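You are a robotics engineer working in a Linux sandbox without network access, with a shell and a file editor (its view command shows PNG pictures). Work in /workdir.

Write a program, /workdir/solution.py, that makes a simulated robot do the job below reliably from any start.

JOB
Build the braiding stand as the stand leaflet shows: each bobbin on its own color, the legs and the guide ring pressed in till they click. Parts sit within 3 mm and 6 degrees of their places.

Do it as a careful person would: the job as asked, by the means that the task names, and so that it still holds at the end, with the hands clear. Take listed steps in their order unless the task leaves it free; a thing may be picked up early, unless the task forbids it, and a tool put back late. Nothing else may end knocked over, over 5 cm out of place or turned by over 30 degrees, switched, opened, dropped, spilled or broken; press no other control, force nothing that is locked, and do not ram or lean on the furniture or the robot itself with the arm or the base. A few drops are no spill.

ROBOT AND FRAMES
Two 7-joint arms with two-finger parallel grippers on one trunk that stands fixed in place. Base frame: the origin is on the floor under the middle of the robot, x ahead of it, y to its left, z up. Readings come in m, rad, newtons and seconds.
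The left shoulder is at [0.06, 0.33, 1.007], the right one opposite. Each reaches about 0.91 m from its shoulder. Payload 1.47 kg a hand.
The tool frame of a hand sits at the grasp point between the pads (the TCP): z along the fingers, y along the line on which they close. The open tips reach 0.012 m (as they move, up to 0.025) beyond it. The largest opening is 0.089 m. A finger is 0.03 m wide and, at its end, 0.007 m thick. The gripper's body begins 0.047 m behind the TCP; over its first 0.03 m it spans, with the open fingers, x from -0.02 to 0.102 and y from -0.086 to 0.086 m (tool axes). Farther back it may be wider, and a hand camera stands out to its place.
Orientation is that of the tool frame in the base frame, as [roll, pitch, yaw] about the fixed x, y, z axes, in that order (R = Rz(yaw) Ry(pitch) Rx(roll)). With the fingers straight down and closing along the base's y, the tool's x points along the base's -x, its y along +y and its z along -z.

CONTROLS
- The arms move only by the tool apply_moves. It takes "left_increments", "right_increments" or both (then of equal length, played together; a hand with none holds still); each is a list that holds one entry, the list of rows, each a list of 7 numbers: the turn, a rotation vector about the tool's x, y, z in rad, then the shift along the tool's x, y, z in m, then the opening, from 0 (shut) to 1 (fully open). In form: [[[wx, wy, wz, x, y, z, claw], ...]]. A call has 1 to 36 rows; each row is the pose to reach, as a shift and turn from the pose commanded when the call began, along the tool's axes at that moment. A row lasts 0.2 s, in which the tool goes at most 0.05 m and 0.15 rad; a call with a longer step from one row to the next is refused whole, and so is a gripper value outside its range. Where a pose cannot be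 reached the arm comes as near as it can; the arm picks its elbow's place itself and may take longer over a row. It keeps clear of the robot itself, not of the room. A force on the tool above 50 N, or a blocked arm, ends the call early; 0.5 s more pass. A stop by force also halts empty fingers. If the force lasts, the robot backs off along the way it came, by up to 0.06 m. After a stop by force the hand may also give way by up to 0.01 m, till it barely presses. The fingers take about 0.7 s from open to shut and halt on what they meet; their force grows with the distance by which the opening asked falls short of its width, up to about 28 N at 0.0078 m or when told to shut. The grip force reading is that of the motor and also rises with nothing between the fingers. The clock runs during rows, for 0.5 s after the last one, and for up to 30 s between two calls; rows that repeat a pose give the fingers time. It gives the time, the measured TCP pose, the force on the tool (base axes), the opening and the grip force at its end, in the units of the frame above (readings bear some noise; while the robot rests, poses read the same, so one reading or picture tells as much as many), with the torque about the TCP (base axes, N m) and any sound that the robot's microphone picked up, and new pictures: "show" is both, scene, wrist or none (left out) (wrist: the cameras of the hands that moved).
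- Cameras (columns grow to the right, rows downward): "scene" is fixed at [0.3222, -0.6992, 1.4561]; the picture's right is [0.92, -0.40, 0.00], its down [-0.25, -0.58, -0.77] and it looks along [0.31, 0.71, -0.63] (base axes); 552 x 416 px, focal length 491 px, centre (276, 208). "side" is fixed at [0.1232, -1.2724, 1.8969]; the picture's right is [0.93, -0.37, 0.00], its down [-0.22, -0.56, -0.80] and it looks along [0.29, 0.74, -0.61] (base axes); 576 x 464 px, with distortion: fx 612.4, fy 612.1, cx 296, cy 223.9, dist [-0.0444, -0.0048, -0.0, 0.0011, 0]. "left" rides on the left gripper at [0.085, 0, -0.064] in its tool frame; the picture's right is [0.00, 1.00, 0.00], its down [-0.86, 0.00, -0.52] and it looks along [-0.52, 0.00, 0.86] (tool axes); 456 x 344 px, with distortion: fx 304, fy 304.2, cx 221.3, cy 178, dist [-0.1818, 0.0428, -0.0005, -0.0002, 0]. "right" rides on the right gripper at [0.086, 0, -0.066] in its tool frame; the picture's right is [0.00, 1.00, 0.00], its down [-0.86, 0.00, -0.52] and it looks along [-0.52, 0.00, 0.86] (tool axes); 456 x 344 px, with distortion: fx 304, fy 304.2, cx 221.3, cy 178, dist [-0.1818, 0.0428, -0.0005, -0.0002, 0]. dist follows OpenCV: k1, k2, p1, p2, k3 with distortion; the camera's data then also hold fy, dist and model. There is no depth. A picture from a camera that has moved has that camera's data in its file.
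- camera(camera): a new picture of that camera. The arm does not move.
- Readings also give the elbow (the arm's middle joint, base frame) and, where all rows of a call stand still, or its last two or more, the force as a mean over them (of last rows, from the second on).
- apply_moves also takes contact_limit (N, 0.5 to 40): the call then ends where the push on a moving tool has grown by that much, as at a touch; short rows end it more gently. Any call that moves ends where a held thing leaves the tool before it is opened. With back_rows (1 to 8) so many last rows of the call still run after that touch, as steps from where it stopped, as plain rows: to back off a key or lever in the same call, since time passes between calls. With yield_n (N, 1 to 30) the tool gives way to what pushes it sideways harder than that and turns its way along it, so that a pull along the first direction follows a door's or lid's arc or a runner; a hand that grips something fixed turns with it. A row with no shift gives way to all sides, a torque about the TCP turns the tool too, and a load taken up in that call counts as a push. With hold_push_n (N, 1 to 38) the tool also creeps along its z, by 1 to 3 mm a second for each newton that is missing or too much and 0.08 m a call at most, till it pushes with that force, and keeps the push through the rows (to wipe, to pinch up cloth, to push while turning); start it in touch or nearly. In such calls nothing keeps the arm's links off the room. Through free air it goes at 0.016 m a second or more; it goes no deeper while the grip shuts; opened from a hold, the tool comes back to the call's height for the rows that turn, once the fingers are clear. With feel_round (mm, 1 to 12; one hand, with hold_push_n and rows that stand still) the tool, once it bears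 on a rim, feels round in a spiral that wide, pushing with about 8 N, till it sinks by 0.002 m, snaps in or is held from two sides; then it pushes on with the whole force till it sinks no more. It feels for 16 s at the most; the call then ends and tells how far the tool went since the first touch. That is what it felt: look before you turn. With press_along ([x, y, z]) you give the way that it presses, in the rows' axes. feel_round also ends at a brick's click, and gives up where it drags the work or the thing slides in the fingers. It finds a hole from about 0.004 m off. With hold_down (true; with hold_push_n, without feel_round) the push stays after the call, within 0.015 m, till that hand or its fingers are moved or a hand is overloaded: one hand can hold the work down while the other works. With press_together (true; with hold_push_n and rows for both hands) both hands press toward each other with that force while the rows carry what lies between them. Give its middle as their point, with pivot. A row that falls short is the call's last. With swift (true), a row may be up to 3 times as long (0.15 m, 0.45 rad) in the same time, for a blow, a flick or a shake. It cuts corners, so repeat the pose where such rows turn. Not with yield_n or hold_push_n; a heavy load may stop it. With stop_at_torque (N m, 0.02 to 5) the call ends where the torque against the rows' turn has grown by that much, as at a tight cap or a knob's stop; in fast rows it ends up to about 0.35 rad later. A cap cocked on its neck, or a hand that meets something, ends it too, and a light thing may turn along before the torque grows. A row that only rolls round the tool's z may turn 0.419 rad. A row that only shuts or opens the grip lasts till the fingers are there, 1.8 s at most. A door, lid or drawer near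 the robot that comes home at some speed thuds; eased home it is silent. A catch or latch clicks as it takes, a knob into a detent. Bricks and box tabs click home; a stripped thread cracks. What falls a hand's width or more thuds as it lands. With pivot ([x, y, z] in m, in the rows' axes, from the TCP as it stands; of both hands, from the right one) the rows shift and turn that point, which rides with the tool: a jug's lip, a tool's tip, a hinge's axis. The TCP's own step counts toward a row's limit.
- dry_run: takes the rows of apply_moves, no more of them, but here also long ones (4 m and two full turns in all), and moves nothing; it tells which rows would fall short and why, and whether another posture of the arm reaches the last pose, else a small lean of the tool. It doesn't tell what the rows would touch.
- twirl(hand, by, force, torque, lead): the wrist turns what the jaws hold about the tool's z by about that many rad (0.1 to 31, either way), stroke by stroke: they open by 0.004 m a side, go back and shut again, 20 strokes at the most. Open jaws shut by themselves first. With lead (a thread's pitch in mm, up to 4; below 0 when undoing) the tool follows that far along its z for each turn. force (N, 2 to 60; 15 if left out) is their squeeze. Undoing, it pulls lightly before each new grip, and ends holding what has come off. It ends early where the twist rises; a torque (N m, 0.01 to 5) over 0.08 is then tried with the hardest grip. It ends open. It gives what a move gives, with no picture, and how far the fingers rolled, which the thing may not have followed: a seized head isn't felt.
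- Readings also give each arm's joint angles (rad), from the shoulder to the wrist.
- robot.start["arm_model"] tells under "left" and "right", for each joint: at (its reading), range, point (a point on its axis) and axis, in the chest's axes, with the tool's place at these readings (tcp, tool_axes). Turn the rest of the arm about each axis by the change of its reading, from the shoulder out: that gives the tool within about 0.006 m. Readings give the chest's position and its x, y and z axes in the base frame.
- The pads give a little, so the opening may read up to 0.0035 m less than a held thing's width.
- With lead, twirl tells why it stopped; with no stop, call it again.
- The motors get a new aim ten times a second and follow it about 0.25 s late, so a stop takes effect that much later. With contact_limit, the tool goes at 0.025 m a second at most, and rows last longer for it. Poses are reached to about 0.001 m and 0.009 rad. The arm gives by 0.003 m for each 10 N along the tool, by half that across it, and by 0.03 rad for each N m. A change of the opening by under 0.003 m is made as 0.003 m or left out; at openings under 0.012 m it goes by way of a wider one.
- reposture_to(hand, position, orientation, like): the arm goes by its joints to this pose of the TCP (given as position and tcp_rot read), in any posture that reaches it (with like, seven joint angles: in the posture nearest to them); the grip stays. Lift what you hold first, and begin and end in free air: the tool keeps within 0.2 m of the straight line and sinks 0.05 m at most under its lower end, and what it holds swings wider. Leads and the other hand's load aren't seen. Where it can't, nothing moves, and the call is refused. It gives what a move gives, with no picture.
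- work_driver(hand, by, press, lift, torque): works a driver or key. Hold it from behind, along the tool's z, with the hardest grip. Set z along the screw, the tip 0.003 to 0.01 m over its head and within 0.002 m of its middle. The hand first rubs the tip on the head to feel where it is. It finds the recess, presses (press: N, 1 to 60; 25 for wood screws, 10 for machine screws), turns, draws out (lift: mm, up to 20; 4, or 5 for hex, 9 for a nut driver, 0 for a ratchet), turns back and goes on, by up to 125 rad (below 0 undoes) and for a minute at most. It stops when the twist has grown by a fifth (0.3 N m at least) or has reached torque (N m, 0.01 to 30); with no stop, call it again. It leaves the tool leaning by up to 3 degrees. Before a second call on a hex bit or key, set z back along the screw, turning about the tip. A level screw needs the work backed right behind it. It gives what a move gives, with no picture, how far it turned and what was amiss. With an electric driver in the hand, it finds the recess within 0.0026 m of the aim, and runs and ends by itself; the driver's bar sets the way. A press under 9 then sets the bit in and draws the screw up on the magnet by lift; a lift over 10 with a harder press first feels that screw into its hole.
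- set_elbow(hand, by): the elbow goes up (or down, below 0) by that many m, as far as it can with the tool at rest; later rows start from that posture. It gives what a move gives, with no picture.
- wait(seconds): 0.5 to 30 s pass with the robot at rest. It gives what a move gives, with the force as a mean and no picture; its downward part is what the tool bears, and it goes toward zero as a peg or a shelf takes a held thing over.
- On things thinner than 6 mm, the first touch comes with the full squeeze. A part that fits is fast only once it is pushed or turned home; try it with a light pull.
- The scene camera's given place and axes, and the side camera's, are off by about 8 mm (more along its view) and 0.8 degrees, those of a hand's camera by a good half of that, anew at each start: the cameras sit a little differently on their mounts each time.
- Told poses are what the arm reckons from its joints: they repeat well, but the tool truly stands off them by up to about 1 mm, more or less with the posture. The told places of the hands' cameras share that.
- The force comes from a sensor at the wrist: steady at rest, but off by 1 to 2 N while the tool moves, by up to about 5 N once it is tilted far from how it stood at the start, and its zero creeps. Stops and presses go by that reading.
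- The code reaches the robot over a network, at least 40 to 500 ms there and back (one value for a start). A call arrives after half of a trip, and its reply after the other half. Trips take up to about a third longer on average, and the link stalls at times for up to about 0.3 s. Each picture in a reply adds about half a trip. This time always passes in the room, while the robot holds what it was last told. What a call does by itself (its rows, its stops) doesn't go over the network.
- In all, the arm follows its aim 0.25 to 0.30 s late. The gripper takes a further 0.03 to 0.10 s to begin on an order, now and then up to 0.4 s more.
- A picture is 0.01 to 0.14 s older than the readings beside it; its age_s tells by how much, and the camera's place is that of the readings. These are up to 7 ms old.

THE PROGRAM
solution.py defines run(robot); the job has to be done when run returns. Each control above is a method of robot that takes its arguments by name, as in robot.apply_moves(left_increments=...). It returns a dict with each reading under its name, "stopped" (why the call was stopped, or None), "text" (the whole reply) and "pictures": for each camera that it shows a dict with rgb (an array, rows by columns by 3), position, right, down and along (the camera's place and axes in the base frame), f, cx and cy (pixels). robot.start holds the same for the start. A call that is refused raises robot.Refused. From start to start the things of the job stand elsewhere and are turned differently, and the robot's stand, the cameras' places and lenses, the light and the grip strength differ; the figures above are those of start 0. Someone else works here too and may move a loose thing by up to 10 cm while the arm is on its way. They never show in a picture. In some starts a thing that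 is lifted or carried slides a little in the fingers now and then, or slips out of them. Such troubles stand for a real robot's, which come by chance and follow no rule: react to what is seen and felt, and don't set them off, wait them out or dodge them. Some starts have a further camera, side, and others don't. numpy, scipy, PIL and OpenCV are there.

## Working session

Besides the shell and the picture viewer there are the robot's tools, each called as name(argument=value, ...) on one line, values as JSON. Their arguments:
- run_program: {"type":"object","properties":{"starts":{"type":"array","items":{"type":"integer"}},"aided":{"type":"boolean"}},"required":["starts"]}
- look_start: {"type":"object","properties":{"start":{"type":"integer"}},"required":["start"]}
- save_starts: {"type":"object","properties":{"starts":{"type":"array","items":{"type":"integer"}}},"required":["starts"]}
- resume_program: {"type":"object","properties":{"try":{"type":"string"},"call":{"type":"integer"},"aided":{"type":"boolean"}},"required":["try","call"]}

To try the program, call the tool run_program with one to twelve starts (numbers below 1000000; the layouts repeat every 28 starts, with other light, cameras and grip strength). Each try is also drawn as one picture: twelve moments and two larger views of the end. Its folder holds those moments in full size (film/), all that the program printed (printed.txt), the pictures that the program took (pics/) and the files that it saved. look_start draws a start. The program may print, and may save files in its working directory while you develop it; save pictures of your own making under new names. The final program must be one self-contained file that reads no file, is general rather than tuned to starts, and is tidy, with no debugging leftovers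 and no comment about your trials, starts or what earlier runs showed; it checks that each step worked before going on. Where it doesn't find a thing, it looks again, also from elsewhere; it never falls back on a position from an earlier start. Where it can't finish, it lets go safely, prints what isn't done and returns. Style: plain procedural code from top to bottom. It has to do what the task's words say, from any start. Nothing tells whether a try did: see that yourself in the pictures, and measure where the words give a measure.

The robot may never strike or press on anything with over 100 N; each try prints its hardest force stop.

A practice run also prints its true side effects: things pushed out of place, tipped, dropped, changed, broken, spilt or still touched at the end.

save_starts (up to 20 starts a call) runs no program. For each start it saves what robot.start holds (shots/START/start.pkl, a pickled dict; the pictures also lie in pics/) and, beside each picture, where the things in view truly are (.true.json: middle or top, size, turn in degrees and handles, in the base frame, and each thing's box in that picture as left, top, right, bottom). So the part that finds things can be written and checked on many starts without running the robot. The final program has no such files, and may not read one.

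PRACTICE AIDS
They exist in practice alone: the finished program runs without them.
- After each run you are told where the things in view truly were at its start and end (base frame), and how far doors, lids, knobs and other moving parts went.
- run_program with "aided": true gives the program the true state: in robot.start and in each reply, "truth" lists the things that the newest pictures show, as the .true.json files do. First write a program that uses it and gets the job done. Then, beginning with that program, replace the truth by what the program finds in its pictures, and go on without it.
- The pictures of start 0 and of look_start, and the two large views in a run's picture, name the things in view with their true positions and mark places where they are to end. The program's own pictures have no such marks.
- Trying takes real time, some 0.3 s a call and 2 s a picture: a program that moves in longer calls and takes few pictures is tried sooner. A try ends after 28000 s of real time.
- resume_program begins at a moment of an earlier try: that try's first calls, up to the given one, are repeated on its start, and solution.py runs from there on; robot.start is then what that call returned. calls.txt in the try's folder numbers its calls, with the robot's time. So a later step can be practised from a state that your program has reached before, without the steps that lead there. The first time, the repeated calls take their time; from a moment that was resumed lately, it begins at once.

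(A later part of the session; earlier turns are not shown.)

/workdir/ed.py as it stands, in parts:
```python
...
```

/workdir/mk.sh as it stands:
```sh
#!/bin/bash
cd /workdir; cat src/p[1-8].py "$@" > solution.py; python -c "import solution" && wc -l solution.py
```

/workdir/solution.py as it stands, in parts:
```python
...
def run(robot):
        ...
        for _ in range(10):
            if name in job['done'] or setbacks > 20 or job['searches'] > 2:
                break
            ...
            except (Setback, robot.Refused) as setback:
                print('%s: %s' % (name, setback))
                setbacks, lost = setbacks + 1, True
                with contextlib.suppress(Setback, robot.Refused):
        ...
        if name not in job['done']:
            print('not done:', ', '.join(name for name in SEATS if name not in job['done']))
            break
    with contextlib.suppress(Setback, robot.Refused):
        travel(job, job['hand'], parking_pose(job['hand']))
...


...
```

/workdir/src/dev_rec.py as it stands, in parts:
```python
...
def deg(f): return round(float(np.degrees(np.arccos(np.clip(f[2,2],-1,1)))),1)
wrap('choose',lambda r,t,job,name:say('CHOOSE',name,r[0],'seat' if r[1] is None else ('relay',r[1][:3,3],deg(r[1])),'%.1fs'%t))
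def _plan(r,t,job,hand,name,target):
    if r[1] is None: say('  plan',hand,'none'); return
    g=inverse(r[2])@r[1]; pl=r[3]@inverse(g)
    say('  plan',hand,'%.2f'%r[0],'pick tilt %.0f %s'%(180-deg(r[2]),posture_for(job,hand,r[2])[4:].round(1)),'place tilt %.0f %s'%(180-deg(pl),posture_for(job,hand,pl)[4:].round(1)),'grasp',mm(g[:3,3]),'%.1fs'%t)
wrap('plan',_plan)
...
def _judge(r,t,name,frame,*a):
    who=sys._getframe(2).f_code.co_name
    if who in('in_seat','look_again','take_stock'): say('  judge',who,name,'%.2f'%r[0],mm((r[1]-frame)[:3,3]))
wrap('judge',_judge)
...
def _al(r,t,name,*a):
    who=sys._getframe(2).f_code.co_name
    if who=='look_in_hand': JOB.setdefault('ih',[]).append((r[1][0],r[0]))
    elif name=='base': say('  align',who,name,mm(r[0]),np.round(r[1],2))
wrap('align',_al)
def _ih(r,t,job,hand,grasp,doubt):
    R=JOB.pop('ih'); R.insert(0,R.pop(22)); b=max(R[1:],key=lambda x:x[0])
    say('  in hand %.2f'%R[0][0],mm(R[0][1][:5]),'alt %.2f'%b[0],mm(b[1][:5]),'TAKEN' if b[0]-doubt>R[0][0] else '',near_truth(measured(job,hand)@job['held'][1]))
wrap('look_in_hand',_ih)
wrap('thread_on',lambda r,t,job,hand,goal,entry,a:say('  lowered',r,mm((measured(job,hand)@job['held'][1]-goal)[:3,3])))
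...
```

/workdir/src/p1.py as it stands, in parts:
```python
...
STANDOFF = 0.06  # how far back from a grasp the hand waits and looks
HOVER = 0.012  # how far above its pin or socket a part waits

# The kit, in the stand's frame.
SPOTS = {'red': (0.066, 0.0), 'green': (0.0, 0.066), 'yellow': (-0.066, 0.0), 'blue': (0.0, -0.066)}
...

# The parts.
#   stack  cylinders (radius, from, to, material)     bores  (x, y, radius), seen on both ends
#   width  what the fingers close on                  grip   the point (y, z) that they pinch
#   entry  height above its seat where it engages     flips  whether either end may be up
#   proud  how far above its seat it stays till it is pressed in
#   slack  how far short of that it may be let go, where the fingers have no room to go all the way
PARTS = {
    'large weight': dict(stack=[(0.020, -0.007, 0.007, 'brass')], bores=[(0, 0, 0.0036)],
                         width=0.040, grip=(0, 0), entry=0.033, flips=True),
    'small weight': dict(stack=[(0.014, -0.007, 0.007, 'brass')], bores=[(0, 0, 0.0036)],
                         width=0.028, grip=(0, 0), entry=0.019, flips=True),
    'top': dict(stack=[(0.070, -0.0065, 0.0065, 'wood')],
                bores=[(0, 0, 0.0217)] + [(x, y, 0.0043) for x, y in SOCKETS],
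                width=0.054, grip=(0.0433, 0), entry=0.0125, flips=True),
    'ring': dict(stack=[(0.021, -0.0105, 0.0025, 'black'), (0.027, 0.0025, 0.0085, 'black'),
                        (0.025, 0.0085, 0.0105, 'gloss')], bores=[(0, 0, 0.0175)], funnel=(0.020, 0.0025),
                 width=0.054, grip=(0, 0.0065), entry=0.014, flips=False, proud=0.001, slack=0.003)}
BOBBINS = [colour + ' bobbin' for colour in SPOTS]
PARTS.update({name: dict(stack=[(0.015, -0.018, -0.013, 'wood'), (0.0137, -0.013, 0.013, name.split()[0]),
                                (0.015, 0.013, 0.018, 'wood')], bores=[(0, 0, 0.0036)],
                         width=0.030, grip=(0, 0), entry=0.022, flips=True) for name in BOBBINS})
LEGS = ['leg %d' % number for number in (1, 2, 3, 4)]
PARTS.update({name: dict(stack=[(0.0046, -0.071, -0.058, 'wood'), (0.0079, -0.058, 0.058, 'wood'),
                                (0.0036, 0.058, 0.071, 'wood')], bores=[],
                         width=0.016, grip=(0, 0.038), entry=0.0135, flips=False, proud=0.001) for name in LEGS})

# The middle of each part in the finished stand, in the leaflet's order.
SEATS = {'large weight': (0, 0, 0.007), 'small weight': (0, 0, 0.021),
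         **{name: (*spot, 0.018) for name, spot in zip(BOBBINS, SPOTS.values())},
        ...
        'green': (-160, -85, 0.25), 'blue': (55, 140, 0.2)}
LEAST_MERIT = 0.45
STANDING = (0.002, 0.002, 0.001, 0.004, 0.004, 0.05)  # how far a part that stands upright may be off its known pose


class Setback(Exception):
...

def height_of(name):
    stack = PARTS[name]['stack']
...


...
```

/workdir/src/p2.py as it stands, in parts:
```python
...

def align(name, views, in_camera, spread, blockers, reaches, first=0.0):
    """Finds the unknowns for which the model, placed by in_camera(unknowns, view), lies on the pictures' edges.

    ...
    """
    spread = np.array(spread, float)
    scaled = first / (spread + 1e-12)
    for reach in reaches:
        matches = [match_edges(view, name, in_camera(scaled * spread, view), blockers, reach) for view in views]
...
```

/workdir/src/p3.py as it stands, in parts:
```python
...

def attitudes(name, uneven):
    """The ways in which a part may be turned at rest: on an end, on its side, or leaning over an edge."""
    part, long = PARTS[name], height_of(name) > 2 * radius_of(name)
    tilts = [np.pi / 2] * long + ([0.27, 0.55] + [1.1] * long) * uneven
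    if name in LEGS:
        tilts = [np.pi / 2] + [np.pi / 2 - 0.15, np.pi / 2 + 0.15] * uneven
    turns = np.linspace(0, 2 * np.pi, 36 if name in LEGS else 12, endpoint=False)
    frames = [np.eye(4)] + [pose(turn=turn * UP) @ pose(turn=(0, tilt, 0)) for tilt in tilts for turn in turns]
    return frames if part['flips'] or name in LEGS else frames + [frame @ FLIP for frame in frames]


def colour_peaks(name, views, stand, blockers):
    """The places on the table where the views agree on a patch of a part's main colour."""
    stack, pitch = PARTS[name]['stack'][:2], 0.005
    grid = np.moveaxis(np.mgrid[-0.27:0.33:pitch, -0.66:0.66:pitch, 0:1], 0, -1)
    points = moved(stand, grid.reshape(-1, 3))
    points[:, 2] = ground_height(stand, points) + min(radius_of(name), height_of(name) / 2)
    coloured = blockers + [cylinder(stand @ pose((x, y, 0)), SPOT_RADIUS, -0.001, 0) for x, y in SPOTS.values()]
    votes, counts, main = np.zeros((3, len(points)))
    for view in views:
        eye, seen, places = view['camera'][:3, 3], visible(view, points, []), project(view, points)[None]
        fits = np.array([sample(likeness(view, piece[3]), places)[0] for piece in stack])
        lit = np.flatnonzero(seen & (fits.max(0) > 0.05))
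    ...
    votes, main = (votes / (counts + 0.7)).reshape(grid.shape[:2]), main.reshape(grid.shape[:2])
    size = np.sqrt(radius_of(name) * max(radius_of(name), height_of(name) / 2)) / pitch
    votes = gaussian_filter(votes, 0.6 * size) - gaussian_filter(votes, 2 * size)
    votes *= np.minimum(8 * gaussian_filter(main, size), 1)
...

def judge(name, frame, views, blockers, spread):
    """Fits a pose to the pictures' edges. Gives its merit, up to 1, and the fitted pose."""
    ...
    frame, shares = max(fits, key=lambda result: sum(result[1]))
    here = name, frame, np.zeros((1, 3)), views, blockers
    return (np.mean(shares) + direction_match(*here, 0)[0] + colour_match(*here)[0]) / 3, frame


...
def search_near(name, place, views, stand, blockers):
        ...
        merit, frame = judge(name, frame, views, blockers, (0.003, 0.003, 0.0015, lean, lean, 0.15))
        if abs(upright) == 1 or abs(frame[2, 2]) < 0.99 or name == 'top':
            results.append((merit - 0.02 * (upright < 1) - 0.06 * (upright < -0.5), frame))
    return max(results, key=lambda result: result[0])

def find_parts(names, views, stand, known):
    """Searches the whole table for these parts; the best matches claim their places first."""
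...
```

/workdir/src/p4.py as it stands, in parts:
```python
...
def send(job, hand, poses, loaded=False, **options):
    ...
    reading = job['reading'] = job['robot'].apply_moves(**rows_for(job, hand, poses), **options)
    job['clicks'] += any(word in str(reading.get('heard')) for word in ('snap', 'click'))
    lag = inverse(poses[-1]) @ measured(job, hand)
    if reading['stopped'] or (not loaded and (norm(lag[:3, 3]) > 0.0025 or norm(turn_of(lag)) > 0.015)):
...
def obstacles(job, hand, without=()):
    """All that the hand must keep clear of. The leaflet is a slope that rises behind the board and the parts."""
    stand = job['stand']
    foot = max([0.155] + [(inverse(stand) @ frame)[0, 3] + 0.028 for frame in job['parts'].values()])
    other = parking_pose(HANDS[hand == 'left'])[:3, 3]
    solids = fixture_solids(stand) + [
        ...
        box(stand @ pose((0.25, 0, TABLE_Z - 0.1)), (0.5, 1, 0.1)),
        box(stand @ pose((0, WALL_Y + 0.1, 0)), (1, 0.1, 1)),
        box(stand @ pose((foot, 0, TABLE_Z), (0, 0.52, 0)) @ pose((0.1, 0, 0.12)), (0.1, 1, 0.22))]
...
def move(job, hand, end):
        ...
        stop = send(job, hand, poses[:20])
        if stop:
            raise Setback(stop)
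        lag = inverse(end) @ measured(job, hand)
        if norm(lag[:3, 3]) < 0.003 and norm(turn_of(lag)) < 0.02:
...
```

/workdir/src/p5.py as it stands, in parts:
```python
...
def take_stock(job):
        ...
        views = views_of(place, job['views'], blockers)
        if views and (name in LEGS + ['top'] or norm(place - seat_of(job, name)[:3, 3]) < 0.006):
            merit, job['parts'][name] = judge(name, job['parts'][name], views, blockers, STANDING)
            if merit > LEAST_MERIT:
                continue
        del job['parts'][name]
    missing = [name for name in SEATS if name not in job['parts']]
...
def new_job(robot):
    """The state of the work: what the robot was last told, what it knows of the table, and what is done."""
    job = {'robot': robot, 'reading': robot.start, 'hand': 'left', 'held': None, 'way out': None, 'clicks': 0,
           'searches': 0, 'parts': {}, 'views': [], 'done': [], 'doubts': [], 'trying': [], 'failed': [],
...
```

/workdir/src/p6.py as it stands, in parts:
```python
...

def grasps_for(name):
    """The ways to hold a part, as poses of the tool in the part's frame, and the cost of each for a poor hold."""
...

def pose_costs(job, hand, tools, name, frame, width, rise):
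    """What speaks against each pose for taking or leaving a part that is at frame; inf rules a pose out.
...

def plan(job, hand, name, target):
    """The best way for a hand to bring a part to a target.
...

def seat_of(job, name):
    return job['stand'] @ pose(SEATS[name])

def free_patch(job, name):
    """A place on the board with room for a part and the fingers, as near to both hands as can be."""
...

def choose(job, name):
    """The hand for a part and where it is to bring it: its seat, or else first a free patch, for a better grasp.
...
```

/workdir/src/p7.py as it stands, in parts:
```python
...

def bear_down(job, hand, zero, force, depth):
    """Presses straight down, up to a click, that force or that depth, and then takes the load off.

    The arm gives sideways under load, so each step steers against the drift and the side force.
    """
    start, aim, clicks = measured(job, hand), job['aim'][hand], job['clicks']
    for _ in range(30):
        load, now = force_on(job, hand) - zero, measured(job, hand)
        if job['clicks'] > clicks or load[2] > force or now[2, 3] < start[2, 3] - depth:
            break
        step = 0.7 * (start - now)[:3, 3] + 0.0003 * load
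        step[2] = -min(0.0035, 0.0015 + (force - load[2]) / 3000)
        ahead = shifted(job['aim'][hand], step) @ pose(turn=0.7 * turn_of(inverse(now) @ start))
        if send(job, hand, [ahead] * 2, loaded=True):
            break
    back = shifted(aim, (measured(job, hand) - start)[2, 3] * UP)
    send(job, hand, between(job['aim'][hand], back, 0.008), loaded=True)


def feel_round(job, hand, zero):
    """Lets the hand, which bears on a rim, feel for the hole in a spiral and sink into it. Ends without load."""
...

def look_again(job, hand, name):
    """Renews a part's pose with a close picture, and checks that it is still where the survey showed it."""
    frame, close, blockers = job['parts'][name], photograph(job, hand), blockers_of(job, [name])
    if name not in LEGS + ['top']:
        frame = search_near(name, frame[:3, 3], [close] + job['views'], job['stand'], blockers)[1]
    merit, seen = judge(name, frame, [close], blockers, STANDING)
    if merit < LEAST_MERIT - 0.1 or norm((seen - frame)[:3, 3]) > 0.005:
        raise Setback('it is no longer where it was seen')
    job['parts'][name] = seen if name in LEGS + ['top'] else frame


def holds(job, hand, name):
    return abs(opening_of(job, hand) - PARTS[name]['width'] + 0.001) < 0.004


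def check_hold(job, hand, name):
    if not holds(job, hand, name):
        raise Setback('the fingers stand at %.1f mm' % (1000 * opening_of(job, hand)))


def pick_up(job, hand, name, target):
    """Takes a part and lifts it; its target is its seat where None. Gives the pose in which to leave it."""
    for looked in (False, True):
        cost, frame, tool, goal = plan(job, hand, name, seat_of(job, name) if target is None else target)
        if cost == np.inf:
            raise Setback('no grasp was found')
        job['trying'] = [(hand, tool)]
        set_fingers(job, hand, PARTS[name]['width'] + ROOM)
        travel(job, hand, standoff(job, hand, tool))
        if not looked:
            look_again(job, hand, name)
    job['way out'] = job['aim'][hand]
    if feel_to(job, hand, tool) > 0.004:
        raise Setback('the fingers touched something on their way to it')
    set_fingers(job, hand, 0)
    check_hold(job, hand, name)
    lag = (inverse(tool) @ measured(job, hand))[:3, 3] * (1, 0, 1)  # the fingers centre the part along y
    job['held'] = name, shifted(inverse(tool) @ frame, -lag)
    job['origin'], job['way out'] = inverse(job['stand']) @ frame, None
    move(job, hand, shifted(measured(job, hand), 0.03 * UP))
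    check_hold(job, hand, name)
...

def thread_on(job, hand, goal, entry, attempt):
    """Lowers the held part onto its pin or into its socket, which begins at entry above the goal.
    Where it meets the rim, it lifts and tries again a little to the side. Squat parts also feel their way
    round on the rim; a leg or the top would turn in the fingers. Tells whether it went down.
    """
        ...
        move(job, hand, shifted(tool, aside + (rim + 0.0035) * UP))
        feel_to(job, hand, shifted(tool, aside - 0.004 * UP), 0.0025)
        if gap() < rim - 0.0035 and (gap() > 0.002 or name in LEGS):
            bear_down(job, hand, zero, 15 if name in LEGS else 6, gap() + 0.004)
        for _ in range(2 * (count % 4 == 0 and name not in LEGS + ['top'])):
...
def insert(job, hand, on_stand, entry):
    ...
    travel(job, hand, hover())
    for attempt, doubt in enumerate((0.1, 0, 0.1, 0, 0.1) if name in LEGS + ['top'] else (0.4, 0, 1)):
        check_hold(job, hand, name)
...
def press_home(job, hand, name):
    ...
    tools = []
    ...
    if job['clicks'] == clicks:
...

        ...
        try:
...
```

```bash
cd /workdir && cp -r src src_021 && cat > e1.py <<'EOF'
from ed import *
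# ---- p1: grips
swap('src/p1.py',"# The parts.","# The middle of each part in the finished",'''# The parts.
#   stack  cylinders (radius, from, to, material)     bores  (x, y, radius), seen on both ends
#   entry  height above its seat where it engages     flips  whether either end may be up
#   grips  a width that the fingers close on and the point (y, z) that they pinch; the first serves to build it in
#   rests  the tilts at which it may be set down to be grasped anew, and what speaks against each
#   proud  how far above its seat it stays till it is pressed in
#   slack  how far short of that it may be let go, where the fingers have no room to go all the way
PARTS = {name: dict(stack=[(radius, -0.007, 0.007, 'brass')], bores=[(0, 0, 0.0036)], entry=entry, flips=True,
                    grips=[(2 * radius, 0, 0)], rests={0: 0, 0.45: 0.5, 0.85: 1.5, np.pi / 2: 4})
         for name, radius, entry in (('large weight', 0.020, 0.033), ('small weight', 0.014, 0.019))}
BOBBINS = [colour + ' bobbin' for colour in SPOTS]
PARTS.update({name: dict(stack=[(0.015, -0.018, -0.013, 'wood'), (0.0137, -0.013, 0.013, name.split()[0]),
                                (0.015, 0.013, 0.018, 'wood')], bores=[(0, 0, 0.0036)], entry=0.022, flips=True,
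                         grips=[(0.030, 0, 0)], rests={0: 0, 0.25: 0.3, 0.5: 1, np.pi / 2: 3}) for name in BOBBINS})
LEGS = ['leg %d' % number for number in (1, 2, 3, 4)]
PARTS.update({name: dict(stack=[(0.0046, -0.071, -0.058, 'wood'), (0.0079, -0.058, 0.058, 'wood'),
                                (0.0036, 0.058, 0.071, 'wood')], bores=[], entry=0.0135, flips=False, proud=0.001,
                         grips=[(0.016, 0, z) for z in (0.038, 0.05, 0.02, 0, -0.018, -0.035, -0.05)],
                         rests={np.pi / 2: 0}) for name in LEGS})
PARTS['top'] = dict(stack=[(0.070, -0.0065, 0.0065, 'wood')], entry=0.0125, flips=True,
                    bores=[(0, 0, 0.0217)] + [(x, y, 0.0043) for x, y in SOCKETS],
                    grips=[(0.054, 0.0433, 0)], rests={0: 0, 0.25: 1})
PARTS['ring'] = dict(stack=[(0.021, -0.0105, 0.0025, 'black'), (0.027, 0.0025, 0.0085, 'black'),
                            (0.025, 0.0085, 0.0105, 'gloss')], bores=[(0, 0, 0.0175)], funnel=(0.020, 0.0025),
                     entry=0.014, flips=False, proud=0.001, slack=0.003,
                     grips=[(0.054, 0, 0.0065), (0.042, 0, -0.004)], rests={0: 0, 0.4: 0.5, 0.75: 1.5, 1.15: 4, 1.45: 5})

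''')
sub('src/p1.py',"LEAST_MERIT = 0.45\n","LEAST_MERIT, GOOD_MERIT = 0.45, 0.6\n")
sub('src/p1.py',"""STANDING = (0.002, 0.002, 0.001, 0.004, 0.004, 0.05)  # how far a part that stands upright may be off its known pose
""","""STANDING = (0.002, 0.002, 0.001, 0.004, 0.004, 0.05)  # how far a part that stands upright may be off its known pose
TUMBLED = (0.003, 0.003, 0.003, 0.15, 0.15, 0.15)  # the same for one that lies anyhow
""")
# ---- p3
swap('src/p3.py',"def attitudes(","def colour_peaks(",'''def attitudes(name, uneven):
    """The ways in which a small part is mostly turned at rest: on an end, on its side, or leaning over an edge."""
    long = height_of(name) > 2 * radius_of(name)
    tilts = [np.pi / 2] * long + ([0.27, 0.55] + [1.1] * long) * uneven
    turns = np.linspace(0, 2 * np.pi, 12, endpoint=False)
    frames = [np.eye(4)] + [pose(turn=turn * UP) @ pose(turn=(0, tilt, 0)) for tilt in tilts for turn in turns]
    return frames if PARTS[name]['flips'] else frames + [frame @ FLIP for frame in frames]


def all_attitudes(name):
    """Turns that spread a part's axis evenly over all directions, the finer the larger it is."""
    step = min(0.28, 0.009 / max(radius_of(name), height_of(name) / 2))
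    frames = [pose(turn=turn * UP) @ pose(turn=(0, tilt, 0)) for tilt in np.linspace(0, np.pi / 2, int(1.6 / step) + 2)
              for turn in np.linspace(0, 2 * np.pi, int(2 * np.pi * np.sin(tilt) / step) + 1, endpoint=False)]
    return frames if PARTS[name]['flips'] else frames + [frame @ FLIP for frame in frames]


def spot_solids(stand):
    return [cylinder(stand @ pose((x, y, 0)), SPOT_RADIUS, -0.001, 0) for x, y in SPOTS.values()]


''')
sub('src/p3.py',"""    coloured = blockers + [cylinder(stand @ pose((x, y, 0)), SPOT_RADIUS, -0.001, 0) for x, y in SPOTS.values()]
""","""    coloured = blockers + spot_solids(stand)
""")
sub('src/p3.py',"""def judge(name, frame, views, blockers, spread):""",'''def colour_volume(name, views, stand, blockers):
    """A grid of points over the table, and at each how well the views agree on a part's colours, from 0 to 1.

    A colour counts less where a known thing behind the point may account for it.
    """
    grid = np.moveaxis(np.mgrid[-0.27:0.33:VOXEL, -0.66:0.66:VOXEL, TABLE_Z + 0.003:0.17:VOXEL], 0, -1)
    grid = moved(stand, grid.reshape(-1, 3)).reshape(grid.shape)
    height = grid[..., 2] - ground_height(stand, grid[:, :, :1])
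    free = (height > 0) & ((height < 0.05) | (norm(grid[..., :2] - stand[:2, 3]) < 0.32))
    materials = [piece[3] for piece in PARTS[name]['stack'][:2]]

    def colours(view, points):
        places = np.resize(project(view, points), (len(points) // 1000 + 1, 1000, 2))
        fits = sample(np.maximum(0.6 * likeness(view, materials[0]), likeness(view, materials[-1])), places)
        return (fits * in_picture(view, places)).ravel()[:len(points)]

    free[free] = sum(colours(view, grid[free]) > 0.4 for view in views) >= 2
    free[free] = distance_to(blockers, grid[free]) > 0.002
    points, known = grid[free], blockers + spot_solids(stand) + fixture_solids(stand)[3:]
    votes, counts = np.zeros((2, len(points)))
    for view in views:
        eye, seen = view['camera'][:3, 3], visible(view, points, blockers + fixture_solids(stand)[1:3])
        votes[seen] += colours(view, points[seen]) * (1 - 0.4 * hidden(known, 2 * points[seen] - eye, eye, 0.002))
        counts += seen
    volume = np.zeros(free.shape, np.float32)
    volume[free] = (votes / (counts + 0.7)) ** 2
    return grid, volume


def shape_match(name, frames, cells, volume):
    """For each turn and each cell of the volume: how well the votes fill the part's shape there and stop at it."""
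    half = np.array([radius_of(name), radius_of(name), height_of(name) / 2])
    points = np.random.default_rng(0).uniform(-1, 1, (600, 3)) * (half + 0.016)
    gap = distance_to(part_solids(name, np.eye(4)), points)
    points = np.vstack([np.clip(points, -half, half)[gap < 0.002][:40], points[(gap > 0.008) & (gap < 0.016)][:40]])
    weights = np.where(distance_to(part_solids(name, np.eye(4)), points) < 0.004, 1.0, -1.0)
    padded = np.pad(volume, 20)
    strides = np.array(padded.strides) // padded.itemsize
    return np.array([padded.ravel()[((cells + 20) @ strides)[:, None] + np.rint(moved(frame, points) / VOXEL).astype(int)
                                    @ strides] @ weights for frame in frames])


def judge(name, frame, views, blockers, spread):''')
sub('src/p3.py',"""        if abs(upright) == 1 or abs(frame[2, 2]) < 0.99 or name == 'top':
""","""        if abs(upright) == 1 or abs(frame[2, 2]) < 0.99:
""")
swap('src/p3.py',"def find_parts(",None,'''def search_resting(name, views, stand, blockers):
    """Merits and poses for a small part that rests on the table, the board or the base."""
    return [search_near(name, place, views, stand, blockers) for place in colour_peaks(name, views, stand, blockers)]


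def search_tumbled(name, views, stand, blockers):
    """Merits and poses for a part that may lie anyhow, on other things or leaning against them."""
    grid, volume = colour_volume(name, views, stand, blockers)
    dense = gaussian_filter(volume, 0.5 * radius_of(name) / VOXEL)
    cells = np.array(np.unravel_index(np.argsort(-dense.ravel())[:4000], dense.shape)).T
    places, frames = grid[tuple(cells.T)], all_attitudes(name)
    scores = shape_match(name, inverse(pose(turn=turn_of(stand))) @ np.array(frames), cells, volume)
    shifts, results = 0.003 * np.mgrid[-2:3, -2:3, -2:3].reshape(3, -1).T, []
    while len(results) < 3 and scores.max() > 1:
        best, cell = np.unravel_index(scores.argmax(), scores.shape)
        near = distance_to(part_solids(name, shifted(frames[best], places[cell])), places) < 0.012
        showing, guesses = views_of(places[cell], views, blockers), []
        for k in np.argsort(-scores[:, near].max(1))[:30 if name in LEGS + ['top'] else 120]:
            frame = shifted(frames[k], places[near][scores[k, near].argmax()])
            around = name, frame, shifts, showing[:4], blockers
            fits = colour_match(*around) + 2 * direction_match(*around, 0.0015)
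            guesses.append((fits.max(), shifted(frame, shifts[fits.argmax()])))
        judged = [judge(name, frame, showing, blockers, TUMBLED)
                  for _, frame in sorted(guesses, key=lambda guess: -guess[0])[:8] if showing]
        results.append(max(judged, key=lambda result: result[0], default=(0.0, None)))
        scores[:, near] = 0
    return [judge_again(name, frame, views, blockers) for _, frame in results if frame is not None]


def judge_again(name, frame, views, blockers):
    """Refits a part that lies anyhow, and tells which of its ends is which. Gives the merit and the pose."""
    views = views_of(frame[:3, 3], views, blockers) or views
    ends = [frame] + [frame @ FLIP] * (not PARTS[name]['flips'])
    return max((judge(name, end, views, blockers, TUMBLED) for end in ends), key=lambda result: result[0])


def find_parts(names, views, stand, known):
    """Searches the whole table for these parts; the best matches claim their places first.

    Where a part does not clearly rest in a usual way, it is also searched for in every attitude.
    """
    found, matches = {}, []
    for search, needed in ((search_resting, GOOD_MERIT), (search_tumbled, LEAST_MERIT)):
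        blockers = [solid for name, frame in {**known, **found}.items() for solid in part_solids(name, frame)]
        matches += [(*match, name) for name in names if name not in found
                    and (search == search_tumbled or name not in LEGS + ['top'])
                    for match in search(name, views, stand, blockers)]
        for merit, frame, name in sorted(matches, key=lambda match: -match[0]):
            if merit > needed and name not in found and distance_to(blockers, frame[:3, 3]) > 0.005:
                found[name] = frame
                blockers = blockers + part_solids(name, frame)
    return found


''')
sub('src/p1.py',"HOVER = 0.012  # how far above its pin or socket a part waits\n","HOVER = 0.012  # how far above its pin or socket a part waits\nVOXEL = 0.005  # the pitch of the grids on which parts are searched for\n")
sub('src/p3.py',"stack, pitch = PARTS[name]['stack'][:2], 0.005\n    grid = np.moveaxis(np.mgrid[-0.27:0.33:pitch, -0.66:0.66:pitch, 0:1], 0, -1)","stack = PARTS[name]['stack'][:2]\n    grid = np.moveaxis(np.mgrid[-0.27:0.33:VOXEL, -0.66:0.66:VOXEL, 0:1], 0, -1)")
sub('src/p3.py',"height_of(name) / 2)) / pitch\n","height_of(name) / 2)) / VOXEL\n")
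EOF
python e1.py; cat > t19.py <<'EOF'
# lost-part search on recorded surveys: run, time, name, truth
from dev import *
from d2 import *
C=[('021_start241',700,'ring',(0.606,-0.13,0.758)),('021_start242',262,'small weight',(0.686,-0.031,0.785)),('021_start244',535,'leg 2',(0.671,-0.069,0.79)),('021_start251',450,'leg 1',(0.663,0.162,0.775))]
for r,t,n,tr in C:
    job=state('runs/'+r,t); known={m:f for m,f in job['parts'].items() if m!=n}; bl=[s for m,f in known.items() for s in part_solids(m,f)]
    t0=time.time(); R=search_tumbled(n,job['views'],job['stand'],bl)
    print(r,n,'%.0fs'%(time.time()-t0),job['views'][0]['time'],[('%.2f'%m,((f[:3,3]-tr)*1000).round().tolist(),f[:3,2].round(2).tolist()) for m,f in R])
EOF
python t19.py
```

```text
021_start241 ring 33s 628.9 [('0.73', [1.0, 1.0, 1.0], [-0.11, -0.01, -0.99]), ('0.45', [8.0, 7.0, 20.0], [-0.34, -0.05, -0.94]), ('0.30', [322.0, 260.0, 33.0], [0.75, -0.49, 0.44])]
021_start242 small weight 17s 77.9 [('0.33', [-65.0, 51.0, -10.0], [-0.1, 0.47, 0.88]), ('0.26', [10.0, 46.0, 2.0], [0.09, 0.55, 0.83]), ('0.48', [0.0, -1.0, 1.0], [0.05, -1.0, -0.02])]
021_start244 leg 2 24s 466.9 [('0.69', [-0.0, -2.0, 0.0], [-0.7, -0.7, 0.1]), ('0.29', [198.0, -65.0, -7.0], [0.25, -0.21, -0.94]), ('0.40', [-8.0, -11.0, 19.0], [-0.57, -0.63, 0.52])]
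021_start251 leg 1 24s 388.6 [('0.74', [1.0, -1.0, -1.0], [0.41, 0.91, -0.01]), ('0.48', [-10.0, -28.0, 6.0], [-0.35, -0.91, 0.21]), ('0.26', [148.0, -147.0, 15.0], [0.48, -0.16, -0.86])]
```

```bash
cd /workdir && cat > e1.py <<'EOF'
from ed import *
swap('src/p6.py',"def grasps_for(","def pose_costs(",'''def grasps_for(name, width, side, height):
    """The ways to pinch a point of a part, as poses of the tool in the part's frame, and how poor a hold each gives."""
    part, tip, tools, costs = PARTS[name], tip_reach(width), [], []
    line = [(0, 0, z) for radius, low, high, _ in part['stack'] if 2 * radius > width - 0.003
            for z in np.arange(low + 0.0005, high, 0.001)]
    leans = np.radians(np.arange(-90, 91, 10) if part['flips'] else np.arange(-170, 181, 10))
    ways = (itertools.product(np.radians([0, -4, 4, -8, 8]), [0], (side, -side)) if side else
            itertools.product(leans, (-0.007, 0, 0.007), [0]))
    solids, balls = part_solids(name, np.eye(4)), hand_balls(width + 0.003)
    for (lean, shift, side), depth in itertools.product(ways, (0.001, 0.003, 0.0045, 0.008, 0.012, 0.0155)):
        tool = pose((0, side, height)) @ hand_pose(0, lean) @ pose((shift, 0, depth - tip))
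        across, _, along = moved(inverse(tool), line).T
        covered = ((np.abs(across) < 0.0125) & (along < tip - 0.002) & (along > tip - 0.035)).sum()
        clear = side or (distance_to(solids, moved(tool, balls[:, :3])) > balls[:, 3]).all()
        if covered > 3 and clear and (lean or not shift):
            tools.append(tool)
            costs.append(6 / covered + 25 * abs(shift) + depth + 50 * abs(side * lean))
    return np.array(tools), np.array(costs)


def grips_of(name, for_seat):
    """Widths, each with its grasps and their costs. Only to set a part down will other grips than its first do."""
    grips = [(grip[0], *grasps_for(name, *grip)) for grip in PARTS[name]['grips'][:1 if for_seat else None]]
    if not for_seat and PARTS[name]['flips'] and name != 'top':
        width, depths = height_of(name), np.array([0.005, 0, -0.004])
        on_faces = [pose(turn=(np.pi / 2, 0, 0)) @ pose((0, 0, depth - tip_reach(width))) for depth in depths]
        grips.append((width, np.array(on_faces), 0.6 - 40 * depths))
    return grips


''')
swap('src/p6.py',"def plan(","def seat_of(",'''def leaving_costs(job, hand, name, target, tools, width):
    """What speaks against leaving a part at a target with each of these poses of the tool in the part's frame."""
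    part = PARTS[name]
    rests = {300 * slack: shifted(target, (part.get('proud', 0) + slack) * UP) for slack in (0, part.get('slack', 0))}
    return np.min([pose_costs(job, hand, rest @ tools, name, rest, width, part['entry'] + HOVER) + cost
                   for cost, rest in rests.items()], 0)


def plan(job, hand, name, targets=None):
    """The best way for a hand to bring a part to its seat, or else to one of some targets, each with its own cost.

    Gives the way's cost, the width to close on, the part's pose and the tool's as it is taken, and the part's pose
    as it is left.
    """
    step, best = 18 if name == 'top' and not targets else 1, (np.inf, None, None, None, None)
    for width, grasps, hold in grips_of(name, not targets):
        tools, ends = spins()[:, None] @ grasps, [job['parts'][name]] + [job['parts'][name] @ FLIP] * PARTS[name]['flips']
        takings = []
        for frame in ends:
            wrist_turns = 3 - np.einsum('...ij,ij', (frame @ tools)[..., :3, :3], job['aim'][hand][:3, :3])
            takings.append(pose_costs(job, hand, frame @ tools, name, frame, width, 0.03) + 0.04 * wrist_turns + hold)
            for failed in [tool for user, tool in job['failed'] if user == hand]:
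                takings[-1] += 0.5 + 1.5 * np.exp(-(((frame @ tools - failed) * (3, 3, 3, 70)) ** 2).sum((-1, -2)))
        usable = np.isfinite(takings).any((0, 1))
        if not usable.any():
            continue
        tools, takings = tools[:, usable], np.array(takings)[..., usable]
        for target, cost in targets or [(seat_of(job, name), 0)]:
            if cost + takings.min() < best[0]:
                places = leaving_costs(job, hand, name, target, tools, width).reshape(-1, step, usable.sum())
                costs = cost + takings + np.tile(places.min(0), (len(places), 1))
                end, spin, grasp = np.unravel_index(costs.argmin(), costs.shape)
                turn = places[:, spin % step, grasp].argmin() * step + spin % step - spin
                best = min(best, (costs.min(), width, ends[end], ends[end] @ tools[spin, grasp], target @ spins()[turn]),
                           key=lambda way: way[0])
    return best


''')
swap('src/p6.py',"def choose(",None,'''def rests_for(job, hand, name):
    """The poses in which a hand may set a part down on a free patch, to grasp it better, and the cost of each.

    There it stands upright, leans so little that it rights itself, or lies on its side.
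    """
    place = moved(job['stand'], [TOP_PLACE])[0] if name == 'top' else free_patch(job, name)
    away = place - job['shoulder'][hand]
    outward, rests = np.arctan2(away[1], away[0]), []
    for tilt, cost in PARTS[name]['rests'].items():
        for heading in np.arange(6 if tilt else 1) * np.pi / 3:
            frame = pose(turn=(outward + heading) * UP) @ pose(turn=(0, -tilt, 0))
            awkward = tilt > 1 and (1 - np.cos(heading * (1 + PARTS[name]['flips'])))
            rests.append((resting_pose(job, name, frame, place), 3 + cost + awkward))
    return rests


def choose(job, name):
    """The hand for a part, and the poses in which to set it down first, or None if it can go straight to its seat."""
    options = [(plan(job, hand, name)[0], hand, None) for hand in HANDS]
    if min(option[0] for option in options) > 5:
        for hand in HANDS:
            rests = rests_for(job, hand, name)
            options.append((plan(job, hand, name, rests)[0], hand, rests))
    cost, hand, rests = min(options, key=lambda option: option[0])
    if cost == np.inf:
        raise Setback('no grasp was found')
    return hand, rests


''')
# ---- p4
sub('src/p4.py',"""    job['clicks'] += any(word in str(reading.get('heard')) for word in ('snap', 'click'))
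""","""    job['clicked'] |= any(word in str(reading.get('heard')) for word in ('snap', 'click'))
""")
sub('src/p4.py',"""        if stop:
            raise Setback(stop)
""","""        if stop and (job['held'] or 'left the tool' not in stop):  # fingertips that pressed on a part count as holding it
            raise Setback(stop)
""")
sub('src/p4.py',"""    foot = max([0.155] + [(inverse(stand) @ frame)[0, 3] + 0.028 for frame in job['parts'].values()])
""","""    places = moved(inverse(stand), [frame[:3, 3] for frame in job['parts'].values()] + [stand[:3, 3]])
    foot, wall = np.maximum(places.max(0)[:2] + (0.028, 0.016), (0.155, WALL_Y))
""")
sub('src/p4.py',"pose((0, WALL_Y + 0.1, 0))","pose((0, wall + 0.1, 0))")
sub('src/p4.py','''"""All that the hand must keep clear of. The leaflet is a slope that rises behind the board and the parts."""''','''"""All that the hand must keep clear of. The leaflet's slope and the wall lie beyond the board and all parts."""''')
sub('src/p5.py',"'held': None, 'way out': None, 'clicks': 0,","'held': None, 'way out': None, 'clicked': False,")
sub('src/p5.py',"""        if views and (name in LEGS + ['top'] or norm(place - seat_of(job, name)[:3, 3]) < 0.006):
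            merit, job['parts'][name] = judge(name, job['parts'][name], views, blockers, STANDING)
            if merit > LEAST_MERIT:
                continue
""","""        if views and (name in LEGS + ['top'] and is_upright(job['parts'][name]) or is_seated(job, name)):
            merit, job['parts'][name] = judge(name, job['parts'][name], views, blockers, STANDING)
            if merit > (LEAST_MERIT if is_seated(job, name) else GOOD_MERIT):
                continue
""")
sub('src/p1.py',"def height_of(name):",'''def is_upright(frame):
    return frame[2, 2] > 0.998


def height_of(name):''')
sub('src/p6.py',"def free_patch(",'''def is_seated(job, name):
    frame = job['parts'][name]
    upright = is_upright(frame) or PARTS[name]['flips'] and is_upright(frame @ FLIP)
    return upright and norm((frame - seat_of(job, name))[:3, 3]) < 0.006


def free_patch(''')
# ---- p7
swap('src/p7.py',"def bear_down(","def feel_round(",'''def bear_down(job, hand, zero, force, depth):
    """Presses straight down, up to a click, that force or that depth, and then takes the load off.

    The arm gives sideways under load, so each step steers against the drift and the side force.
    """
    start, aim = measured(job, hand), job['aim'][hand]
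    for _ in range(30):
        load, now = force_on(job, hand) - zero, measured(job, hand)
        if job['clicked'] or load[2] > force or now[2, 3] < start[2, 3] - depth:
            break
        step = 0.7 * (start - now)[:3, 3] + 0.0003 * load
        step[2] = -min(0.0035, 0.0015 + (force - load[2]) / 3000)
        ahead = shifted(job['aim'][hand], step) @ pose(turn=0.7 * turn_of(inverse(now) @ start))
        if send(job, hand, [ahead] * 2, loaded=True):
            break
    back = shifted(aim, (measured(job, hand) - start)[2, 3] * UP)
    send(job, hand, between(job['aim'][hand], back, 0.008), loaded=True)


''')
swap('src/p7.py',"def look_again(","def thread_on(",'''def look_again(job, hand, name):
    """Renews a part's pose with a close picture, and checks that it is still where the survey showed it."""
    frame, close, blockers = job['parts'][name], photograph(job, hand), blockers_of(job, [name])
    views, waiting = [close] + job['views'], name in LEGS + ['top'] and is_upright(frame)
    if not waiting:
        merit, tumbled = judge_again(name, frame, views, blockers)
        resting = (0.0, None) if name in LEGS + ['top'] else search_near(name, frame[:3, 3], views, job['stand'], blockers)
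        frame = resting[1] if resting[0] > max(merit - 0.06, 0) else tumbled
    merit, seen = judge(name, frame, [close], blockers, STANDING)
    if merit < LEAST_MERIT - 0.1 or norm((seen - frame)[:3, 3]) > 0.005:
        raise Setback('it is no longer where it was seen')
    job['parts'][name] = seen if waiting else frame


def holds(job, hand):
    return abs(opening_of(job, hand) - job['width'] + 0.001) < 0.004


def check_hold(job, hand):
    if not holds(job, hand):
        raise Setback('the fingers stand at %.1f mm' % (1000 * opening_of(job, hand)))


def pick_up(job, hand, name, rests):
    """Takes a part and lifts it, bound for its seat or else for one of the rests. Gives the pose to leave it in."""
    for looked in (False, True):
        cost, width, frame, tool, goal = plan(job, hand, name, rests)
        if cost == np.inf:
            raise Setback('no grasp was found')
        job['trying'], job['width'] = [(hand, tool)], width
        set_fingers(job, hand, width + ROOM)
        travel(job, hand, standoff(job, hand, tool))
        if not looked:
            look_again(job, hand, name)
    job['way out'] = job['aim'][hand]
    if feel_to(job, hand, tool) > 0.004:
        raise Setback('the fingers touched something on their way to it')
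    set_fingers(job, hand, 0)
    check_hold(job, hand)
    lag = (inverse(tool) @ measured(job, hand))[:3, 3] * (1, 0, 1)  # the fingers centre the part along y
    job['held'], job['clicked'] = (name, shifted(inverse(tool) @ frame, -lag)), False
    job['origin'], job['way out'] = inverse(job['stand']) @ frame, None
    move(job, hand, shifted(measured(job, hand), 0.03 * UP))
    check_hold(job, hand)
    return goal


def look_in_hand(job, hand, grasp, doubt):
    """Takes a picture from which it corrects both how the part sits in the fingers and where the stand is.

    A part that has slid or swung far from the given grasp must match better by doubt to be believed.
    """
    name, view, tool = job['held'][0], photograph(job, hand), measured(job, hand)
    pinch = pose((0, 0, tip_reach(job['width']) - 0.008))
    size = np.array([radius_of(name), radius_of(name), height_of(name) / 2])
    roll, twist = (0.01, 0.04) if name == 'top' else (0.004, 0.004)  # the top rolls on the finger in its bore

    def slid(change):
        return pinch @ pose(change[:3] + (0, 0, slide), change[3:6] + (0, swing, 0)) @ inverse(pinch) @ grasp

    def in_camera(change, view):  # the last two unknowns allow for chamfered edges
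        return inverse(view['camera']) @ tool @ slid(change) @ np.diag([*(1 + change[[6, 6, 7]] / size), 1])

    results = [(0.3 - doubt, grasp)]
    for slide, swing in itertools.product((0, -0.003, 0.003, 0.006, 0.009), SWINGS):
        spread = (0.0015 + 0.01 * abs(swing), 0.0007, 0.002 if slide else 0.0007,
                  roll, 0.015 + min(abs(swing), 0.06), twist, 0.0003, 0.0003)
        change, (share,) = align(name, [view], in_camera, spread, [], (5, 3, 2, 2))
        if share > 0.25:
            merit = merit_of(name, tool @ slid(change), [view], [], share)
            results.append((merit - doubt * bool(slide or swing), slid(change)))
    job['held'] = name, max(results, key=lambda result: result[0])[1]
    refit_stand(job, [view], blockers_of(job, [name])[2:] + part_solids(name, tool @ job['held'][1]), 0.0015)


''')
sub('src/p1.py',"VOXEL = ","SWINGS = (0, 0.04, -0.04, 0.1, -0.1, 0.2, -0.2, 0.32, -0.32, 0.44, -0.44)  # how a part may turn in the fingers\nVOXEL = ")
sub('src/p3.py',"def judge(name, frame, views, blockers, spread):",'''def merit_of(name, frame, views, blockers, share):
    """How well the pictures bear out a pose, up to 1: by its edges' share that was met, their directions and colours."""
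    here = name, frame, np.zeros((1, 3)), views, blockers
    return (share + direction_match(*here, 0)[0] + colour_match(*here)[0]) / 3


def judge(name, frame, views, blockers, spread):''')
sub('src/p3.py',"""    here = name, frame, np.zeros((1, 3)), views, blockers
    return (np.mean(shares) + direction_match(*here, 0)[0] + colour_match(*here)[0]) / 3, frame
""","""    return merit_of(name, frame, views, blockers, np.mean(shares)), frame
""")
sub('src/p2.py',"def align(name, views, in_camera, spread, blockers, reaches, first=0.0):","def align(name, views, in_camera, spread, blockers, reaches):")
sub('src/p2.py',"""    spread = np.array(spread, float)
    scaled = first / (spread + 1e-12)
""","""    spread, scaled = np.array(spread, float), np.zeros(len(spread))
""")
sub('src/p7.py',"""        feel_to(job, hand, shifted(tool, aside - 0.004 * UP), 0.0025)
        if gap() < rim - 0.0035 and (gap() > 0.002 or name in LEGS):
""","""        if feel_to(job, hand, shifted(tool, aside - 0.007 * UP), 0.0025) < 0.0015:
            return False
        if gap() < rim - 0.0035 and (gap() > 0.002 or name in LEGS):
""")
sub('src/p7.py',"round on the rim; a leg or the top would turn in the fingers. Tells whether it went down.","round on the rim; a leg or the top would turn in the fingers. Tells whether it went down and came to bear.")
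sub('src/p7.py',"set_fingers(job, hand, PARTS[name]['width'] + ROOM)\n    job['parts'][name], job['held']","set_fingers(job, hand, job['width'] + ROOM)\n    job['parts'][name], job['held']")
sub('src/p7.py',"(0.1, 0, 0.1, 0, 0.1) if name in LEGS + ['top'] else (0.4, 0, 1)","(0.13, 0.02, 0, 0.13, 0.02) if name in LEGS + ['top'] else (0.25, 0, 1)")
sub('src/p7.py',"        check_hold(job, hand, name)\n        look_in_hand","        check_hold(job, hand)\n        look_in_hand")
sub('src/p7.py',"""    seat, clicks, is_leg = seat_of(job, name), job['clicks'], name in LEGS
""","""    seat, is_leg = seat_of(job, name), name in LEGS
""")
sub('src/p7.py',"""    if job['clicks'] == clicks:
        bear_down(job, hand, zero, 42, 0.008)
""","""    bear_down(job, hand, zero, 42, 0.008)
""")
swap('src/p7.py',"    clicks = job['clicks']\n    if norm((job['parts']","def free_hand(",'''    if not is_seated(job, name):
        hand, rests = choose(job, name)
        use_hand(job, hand)
        goal = pick_up(job, hand, name, rests)
        if rests:
            put_down(job, hand, goal)
            job['trying'], job['failed'] = [], []
            take_stock(job)
            return
        insert(job, hand, inverse(job['stand']) @ goal, PARTS[name]['entry'])
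        if not in_seat(job, name, [photograph(job, hand)]):
            raise Setback('the picture does not show it in its seat')
    if 'proud' in PARTS[name]:
        for _ in range(3):
            if not job['clicked']:
                press_home(job, job['hand'], name)
        if not job['clicked']:
            job['doubts'].append('no click was heard from the ' + name)
    job['done'].append(name)
    job['trying'], job['failed'], job['clicked'] = [], [], False


''')
sub('src/p7.py',"if job['held'] and holds(job, hand, job['held'][0]):","if job['held'] and holds(job, hand):")
sub('src/p7.py',"if name in LEGS and origin[2, 2] > 0.9:","if name in LEGS and is_upright(origin):")
# ---- dev log
sub('src/dev_rec.py',"('relay',r[1][:3,3],deg(r[1]))","('relay',r[1][0][0][:3,3])")
sub('src/dev_rec.py',"""def _plan(r,t,job,hand,name,target):
    if r[1] is None: say('  plan',hand,'none'); return
""","""def _plan(r,t,job,hand,name,target=None):
    if r[1] is None: say('  plan',hand,'none'); return
    w=r[1]; r=r[:1]+r[2:]
""")
sub('src/dev_rec.py',"'grasp',mm(g[:3,3]),'%.1fs'%t)","'grasp',mm(g[:3,3]),'w%.0f to %.0f'%(1000*w,deg(r[3])) if target else '','%.1fs'%t)")
sub('src/dev_rec.py',"""    if who=='look_in_hand': JOB.setdefault('ih',[]).append((r[1][0],r[0]))
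    elif name=='base':""","""    if name=='base':""")
swap('src/dev_rec.py',"def _ih(","wrap('look_in_hand'",'''def _mo(r,t,*a):
    f=sys._getframe(2)
    if f.f_code.co_name=='look_in_hand': L=f.f_locals; JOB.setdefault('ih',[]).append((r,L['change'][:5]+(0,0,L['slide'],0,L['swing']),bool(L['slide'] or L['swing'])))
wrap('merit_of',_mo)
def _ih(r,t,job,hand,grasp,doubt):
    R=JOB.pop('ih',[]); z=[(0,np.zeros(5),0)]; a=([x for x in R if not x[2]]+z)[0]; b=max([x for x in R if x[2]]+z,key=lambda x:x[0])
    say('  in hand %.2f'%a[0],mm(a[1]),'alt %.2f'%b[0],mm(b[1]),'TAKEN' if b[0]-doubt>a[0] else '',near_truth(measured(job,hand)@job['held'][1]))
wrap('search_tumbled',lambda r,t,name,*a:say('  tumbled',name,[('%.2f'%m,f[:3,3].round(3).tolist(),deg(f)) for m,f in r],'%.0fs'%t))
''')
sub('src/dev_rec.py',"if who in('in_seat','look_again','take_stock'):","if who in('in_seat','look_again') or who=='take_stock' and r[0]<.65:")
EOF
python e1.py; ./mk.sh src/dev_rec.py; grep -n "\['width'\]\|clicks" src/p*.py; cat > t19.py <<'EOF'
# lost-part search + plan on recorded surveys
from dev import *
from d2 import *
C=[('021_start241',700,'ring'),('021_start242',270,'small weight'),('021_start244',535,'leg 2'),('021_start251',450,'leg 1'),('021_start249',1e9,'top'),('020_start239',1e9,'yellow bobbin')]
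deg=lambda f: round(float(np.degrees(np.arccos(np.clip(f[2,2],-1,1)))))
for r,t,n in C[int(sys.argv[1])::2]:
    job=state('runs/'+r,t); known={m:f for m,f in job['parts'].items() if m!=n}
    t0=time.time(); F=find_parts([n],job['views'],job['stand'],known); t1=time.time()
    if n not in F: print(r,'not found'); continue
    job['parts'][n]=F[n]
    try: h,rests=choose(job,n)
    except Setback as e: print(r,n,F[n][:3,3],deg(F[n]),e); continue
    t2=time.time(); c,w,f,tool,goal=plan(job,h,n,rests); g=inverse(tool)@f
    print(r,n,F[n][:3,3],deg(F[n]),'%.0fs %.0fs'%(t1-t0,t2-t1),h,'relay' if rests else 'seat','%.2f'%c,w,'pick tilt',180-deg(tool),'place tilt',180-deg(goal@inverse(g)),'goal',deg(goal),(g[:3,3]*1000).round())
EOF
python t19.py 0 & python t19.py 1; wait
```

```text
1635 solution.py
src/p7.py:56:    return abs(opening_of(job, hand) - job['width'] + 0.001) < 0.004
src/p7.py:70:        job['trying'], job['width'] = [(hand, tool)], width
src/p7.py:94:    pinch = pose((0, 0, tip_reach(job['width']) - 0.008))
src/p7.py:148:    set_fingers(job, hand, job['width'] + ROOM)
src/p7.py:182:    """Presses a part down with the fingertips till it clicks: a leg on its shoulder, the ring on its flange."""
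021_start242 small weight [ 0.686 -0.032  0.786] 91 20s 1s right seat 4.31 0.028 pick tilt 61 place tilt 30 goal 0 [-7.  0. 24.]
021_start251 leg 1 [0.664 0.161 0.774] 91 24s 5s left relay 4.20 0.016 pick tilt 9 place tilt 10 goal 90 [-34.   0.  28.]
020_start239 yellow bobbin [0.601 0.674 0.754] 88 4s 1s left relay 7.83 0.036 pick tilt 40 place tilt 5 goal 90 [ 0. -0. 28.]
021_start241 ring [ 0.607 -0.13   0.76 ] 180 2s 5s left relay 12.11 0.042 pick tilt 60 place tilt 37 goal 83 [-10.  -0.  25.]
021_start244 leg 2 [ 0.671 -0.071  0.79 ] 84 25s 4s right relay 6.98 0.016 pick tilt 48 place tilt 11 goal 90 [ 7.  0. 24.]
021_start249 top [ 0.71  -0.161  0.77 ] 0 90s 0s right seat 1.22 0.054 pick tilt 8 place tilt 8 goal 0 [ -0. -43.  10.]
```

```bash
cd /workdir && cat > src/dev_drop.py <<'EOF'

# practice only: lets go of parts on purpose, to exercise the recovery
import random
DROP=dict(rng=None,seen=set(),phase=None,p=0.5)
def _drop(job,hand,poses,k):
    rows=rows_for(job,hand,poses)
    for row in rows[hand+'_increments'][0][k:]: row[6]=(job['width']+0.02)/FULL_OPENING
    job['reading']=job['robot'].apply_moves(**rows); job['aim'][hand]=measured(job,hand); job['claw'][hand]=job['width']+0.02
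    job['reading']=job['robot'].wait(seconds=1)
    say('DROPPED',job['held'][0],DROP['phase'],poses[k][:3,3]); DROP['phase']=None; job['held']=None
    raise Setback('dropped on purpose')
_pick=pick_up
def pick_up(job,hand,name,rests):
    goal=_pick(job,hand,name,rests); DROP['phase']=None
    R=DROP['rng']=DROP['rng'] or random.Random(int(1e7*job['stand'][0,3]))
    if name not in DROP['seen'] and R.random()<DROP['p']:
        DROP['phase']=R.choice(['lift','swing','swing'])
        if DROP['phase']=='lift':
            DROP['seen'].add(name); _drop(job,hand,[shifted(job['aim'][hand],z*UP) for z in (.004,.008,.012)],0)
    DROP['seen'].add(name)
    return goal
_swing=swing
def swing(job,hand,end):
    if DROP['phase']=='swing' and job['held']:
        a,b=joints_of(job,hand),posture_for(job,hand,end); P=[job['aim'][hand]]
        off=job['aim'][hand]@inverse(tool_at(job,hand,a))
        for j in np.linspace(a,b,200):
            p=off@tool_at(job,hand,j); d=inverse(P[-1])@p
            if norm(d[:3,3])>.035 or norm(turn_of(d))>.1: P.append(p)
        P=P[1:]+[P[-1]]; k=DROP['rng'].randrange(min(len(P),28)); _drop(job,hand,P[:k+3],k)
    _swing(job,hand,end)
EOF
cat > mkd.sh <<'EOF'
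#!/bin/bash
# dev build with deliberate drops; goes on after a failed part
cd /workdir; ./mk.sh src/dev_rec.py src/dev_drop.py >/dev/null
python - <<'PY'
from ed import *
sub('solution.py',"""            print('not done:', ', '.join(name for name in SEATS if name not in job['done']))
            break
""","""            print('not done:', name); say('GAVE UP', name); job['searches'] = 0; job['failed'] = []
            if name in LEGS + ['top']: break
""")
sub('solution.py',"setbacks > 20 or job['searches'] > 2","job['searches'] > 1 or _ > 4")
sub('solution.py',"                print('%s: %s' % (name, setback))\n","                if 'purpose' not in str(setback): print('%s: %s' % (name, str(setback)[:70]))\n")
PY
python -c "import solution" && wc -l solution.py
EOF
chmod +x mkd.sh; ./mkd.sh
```

```text
1666 solution.py
```

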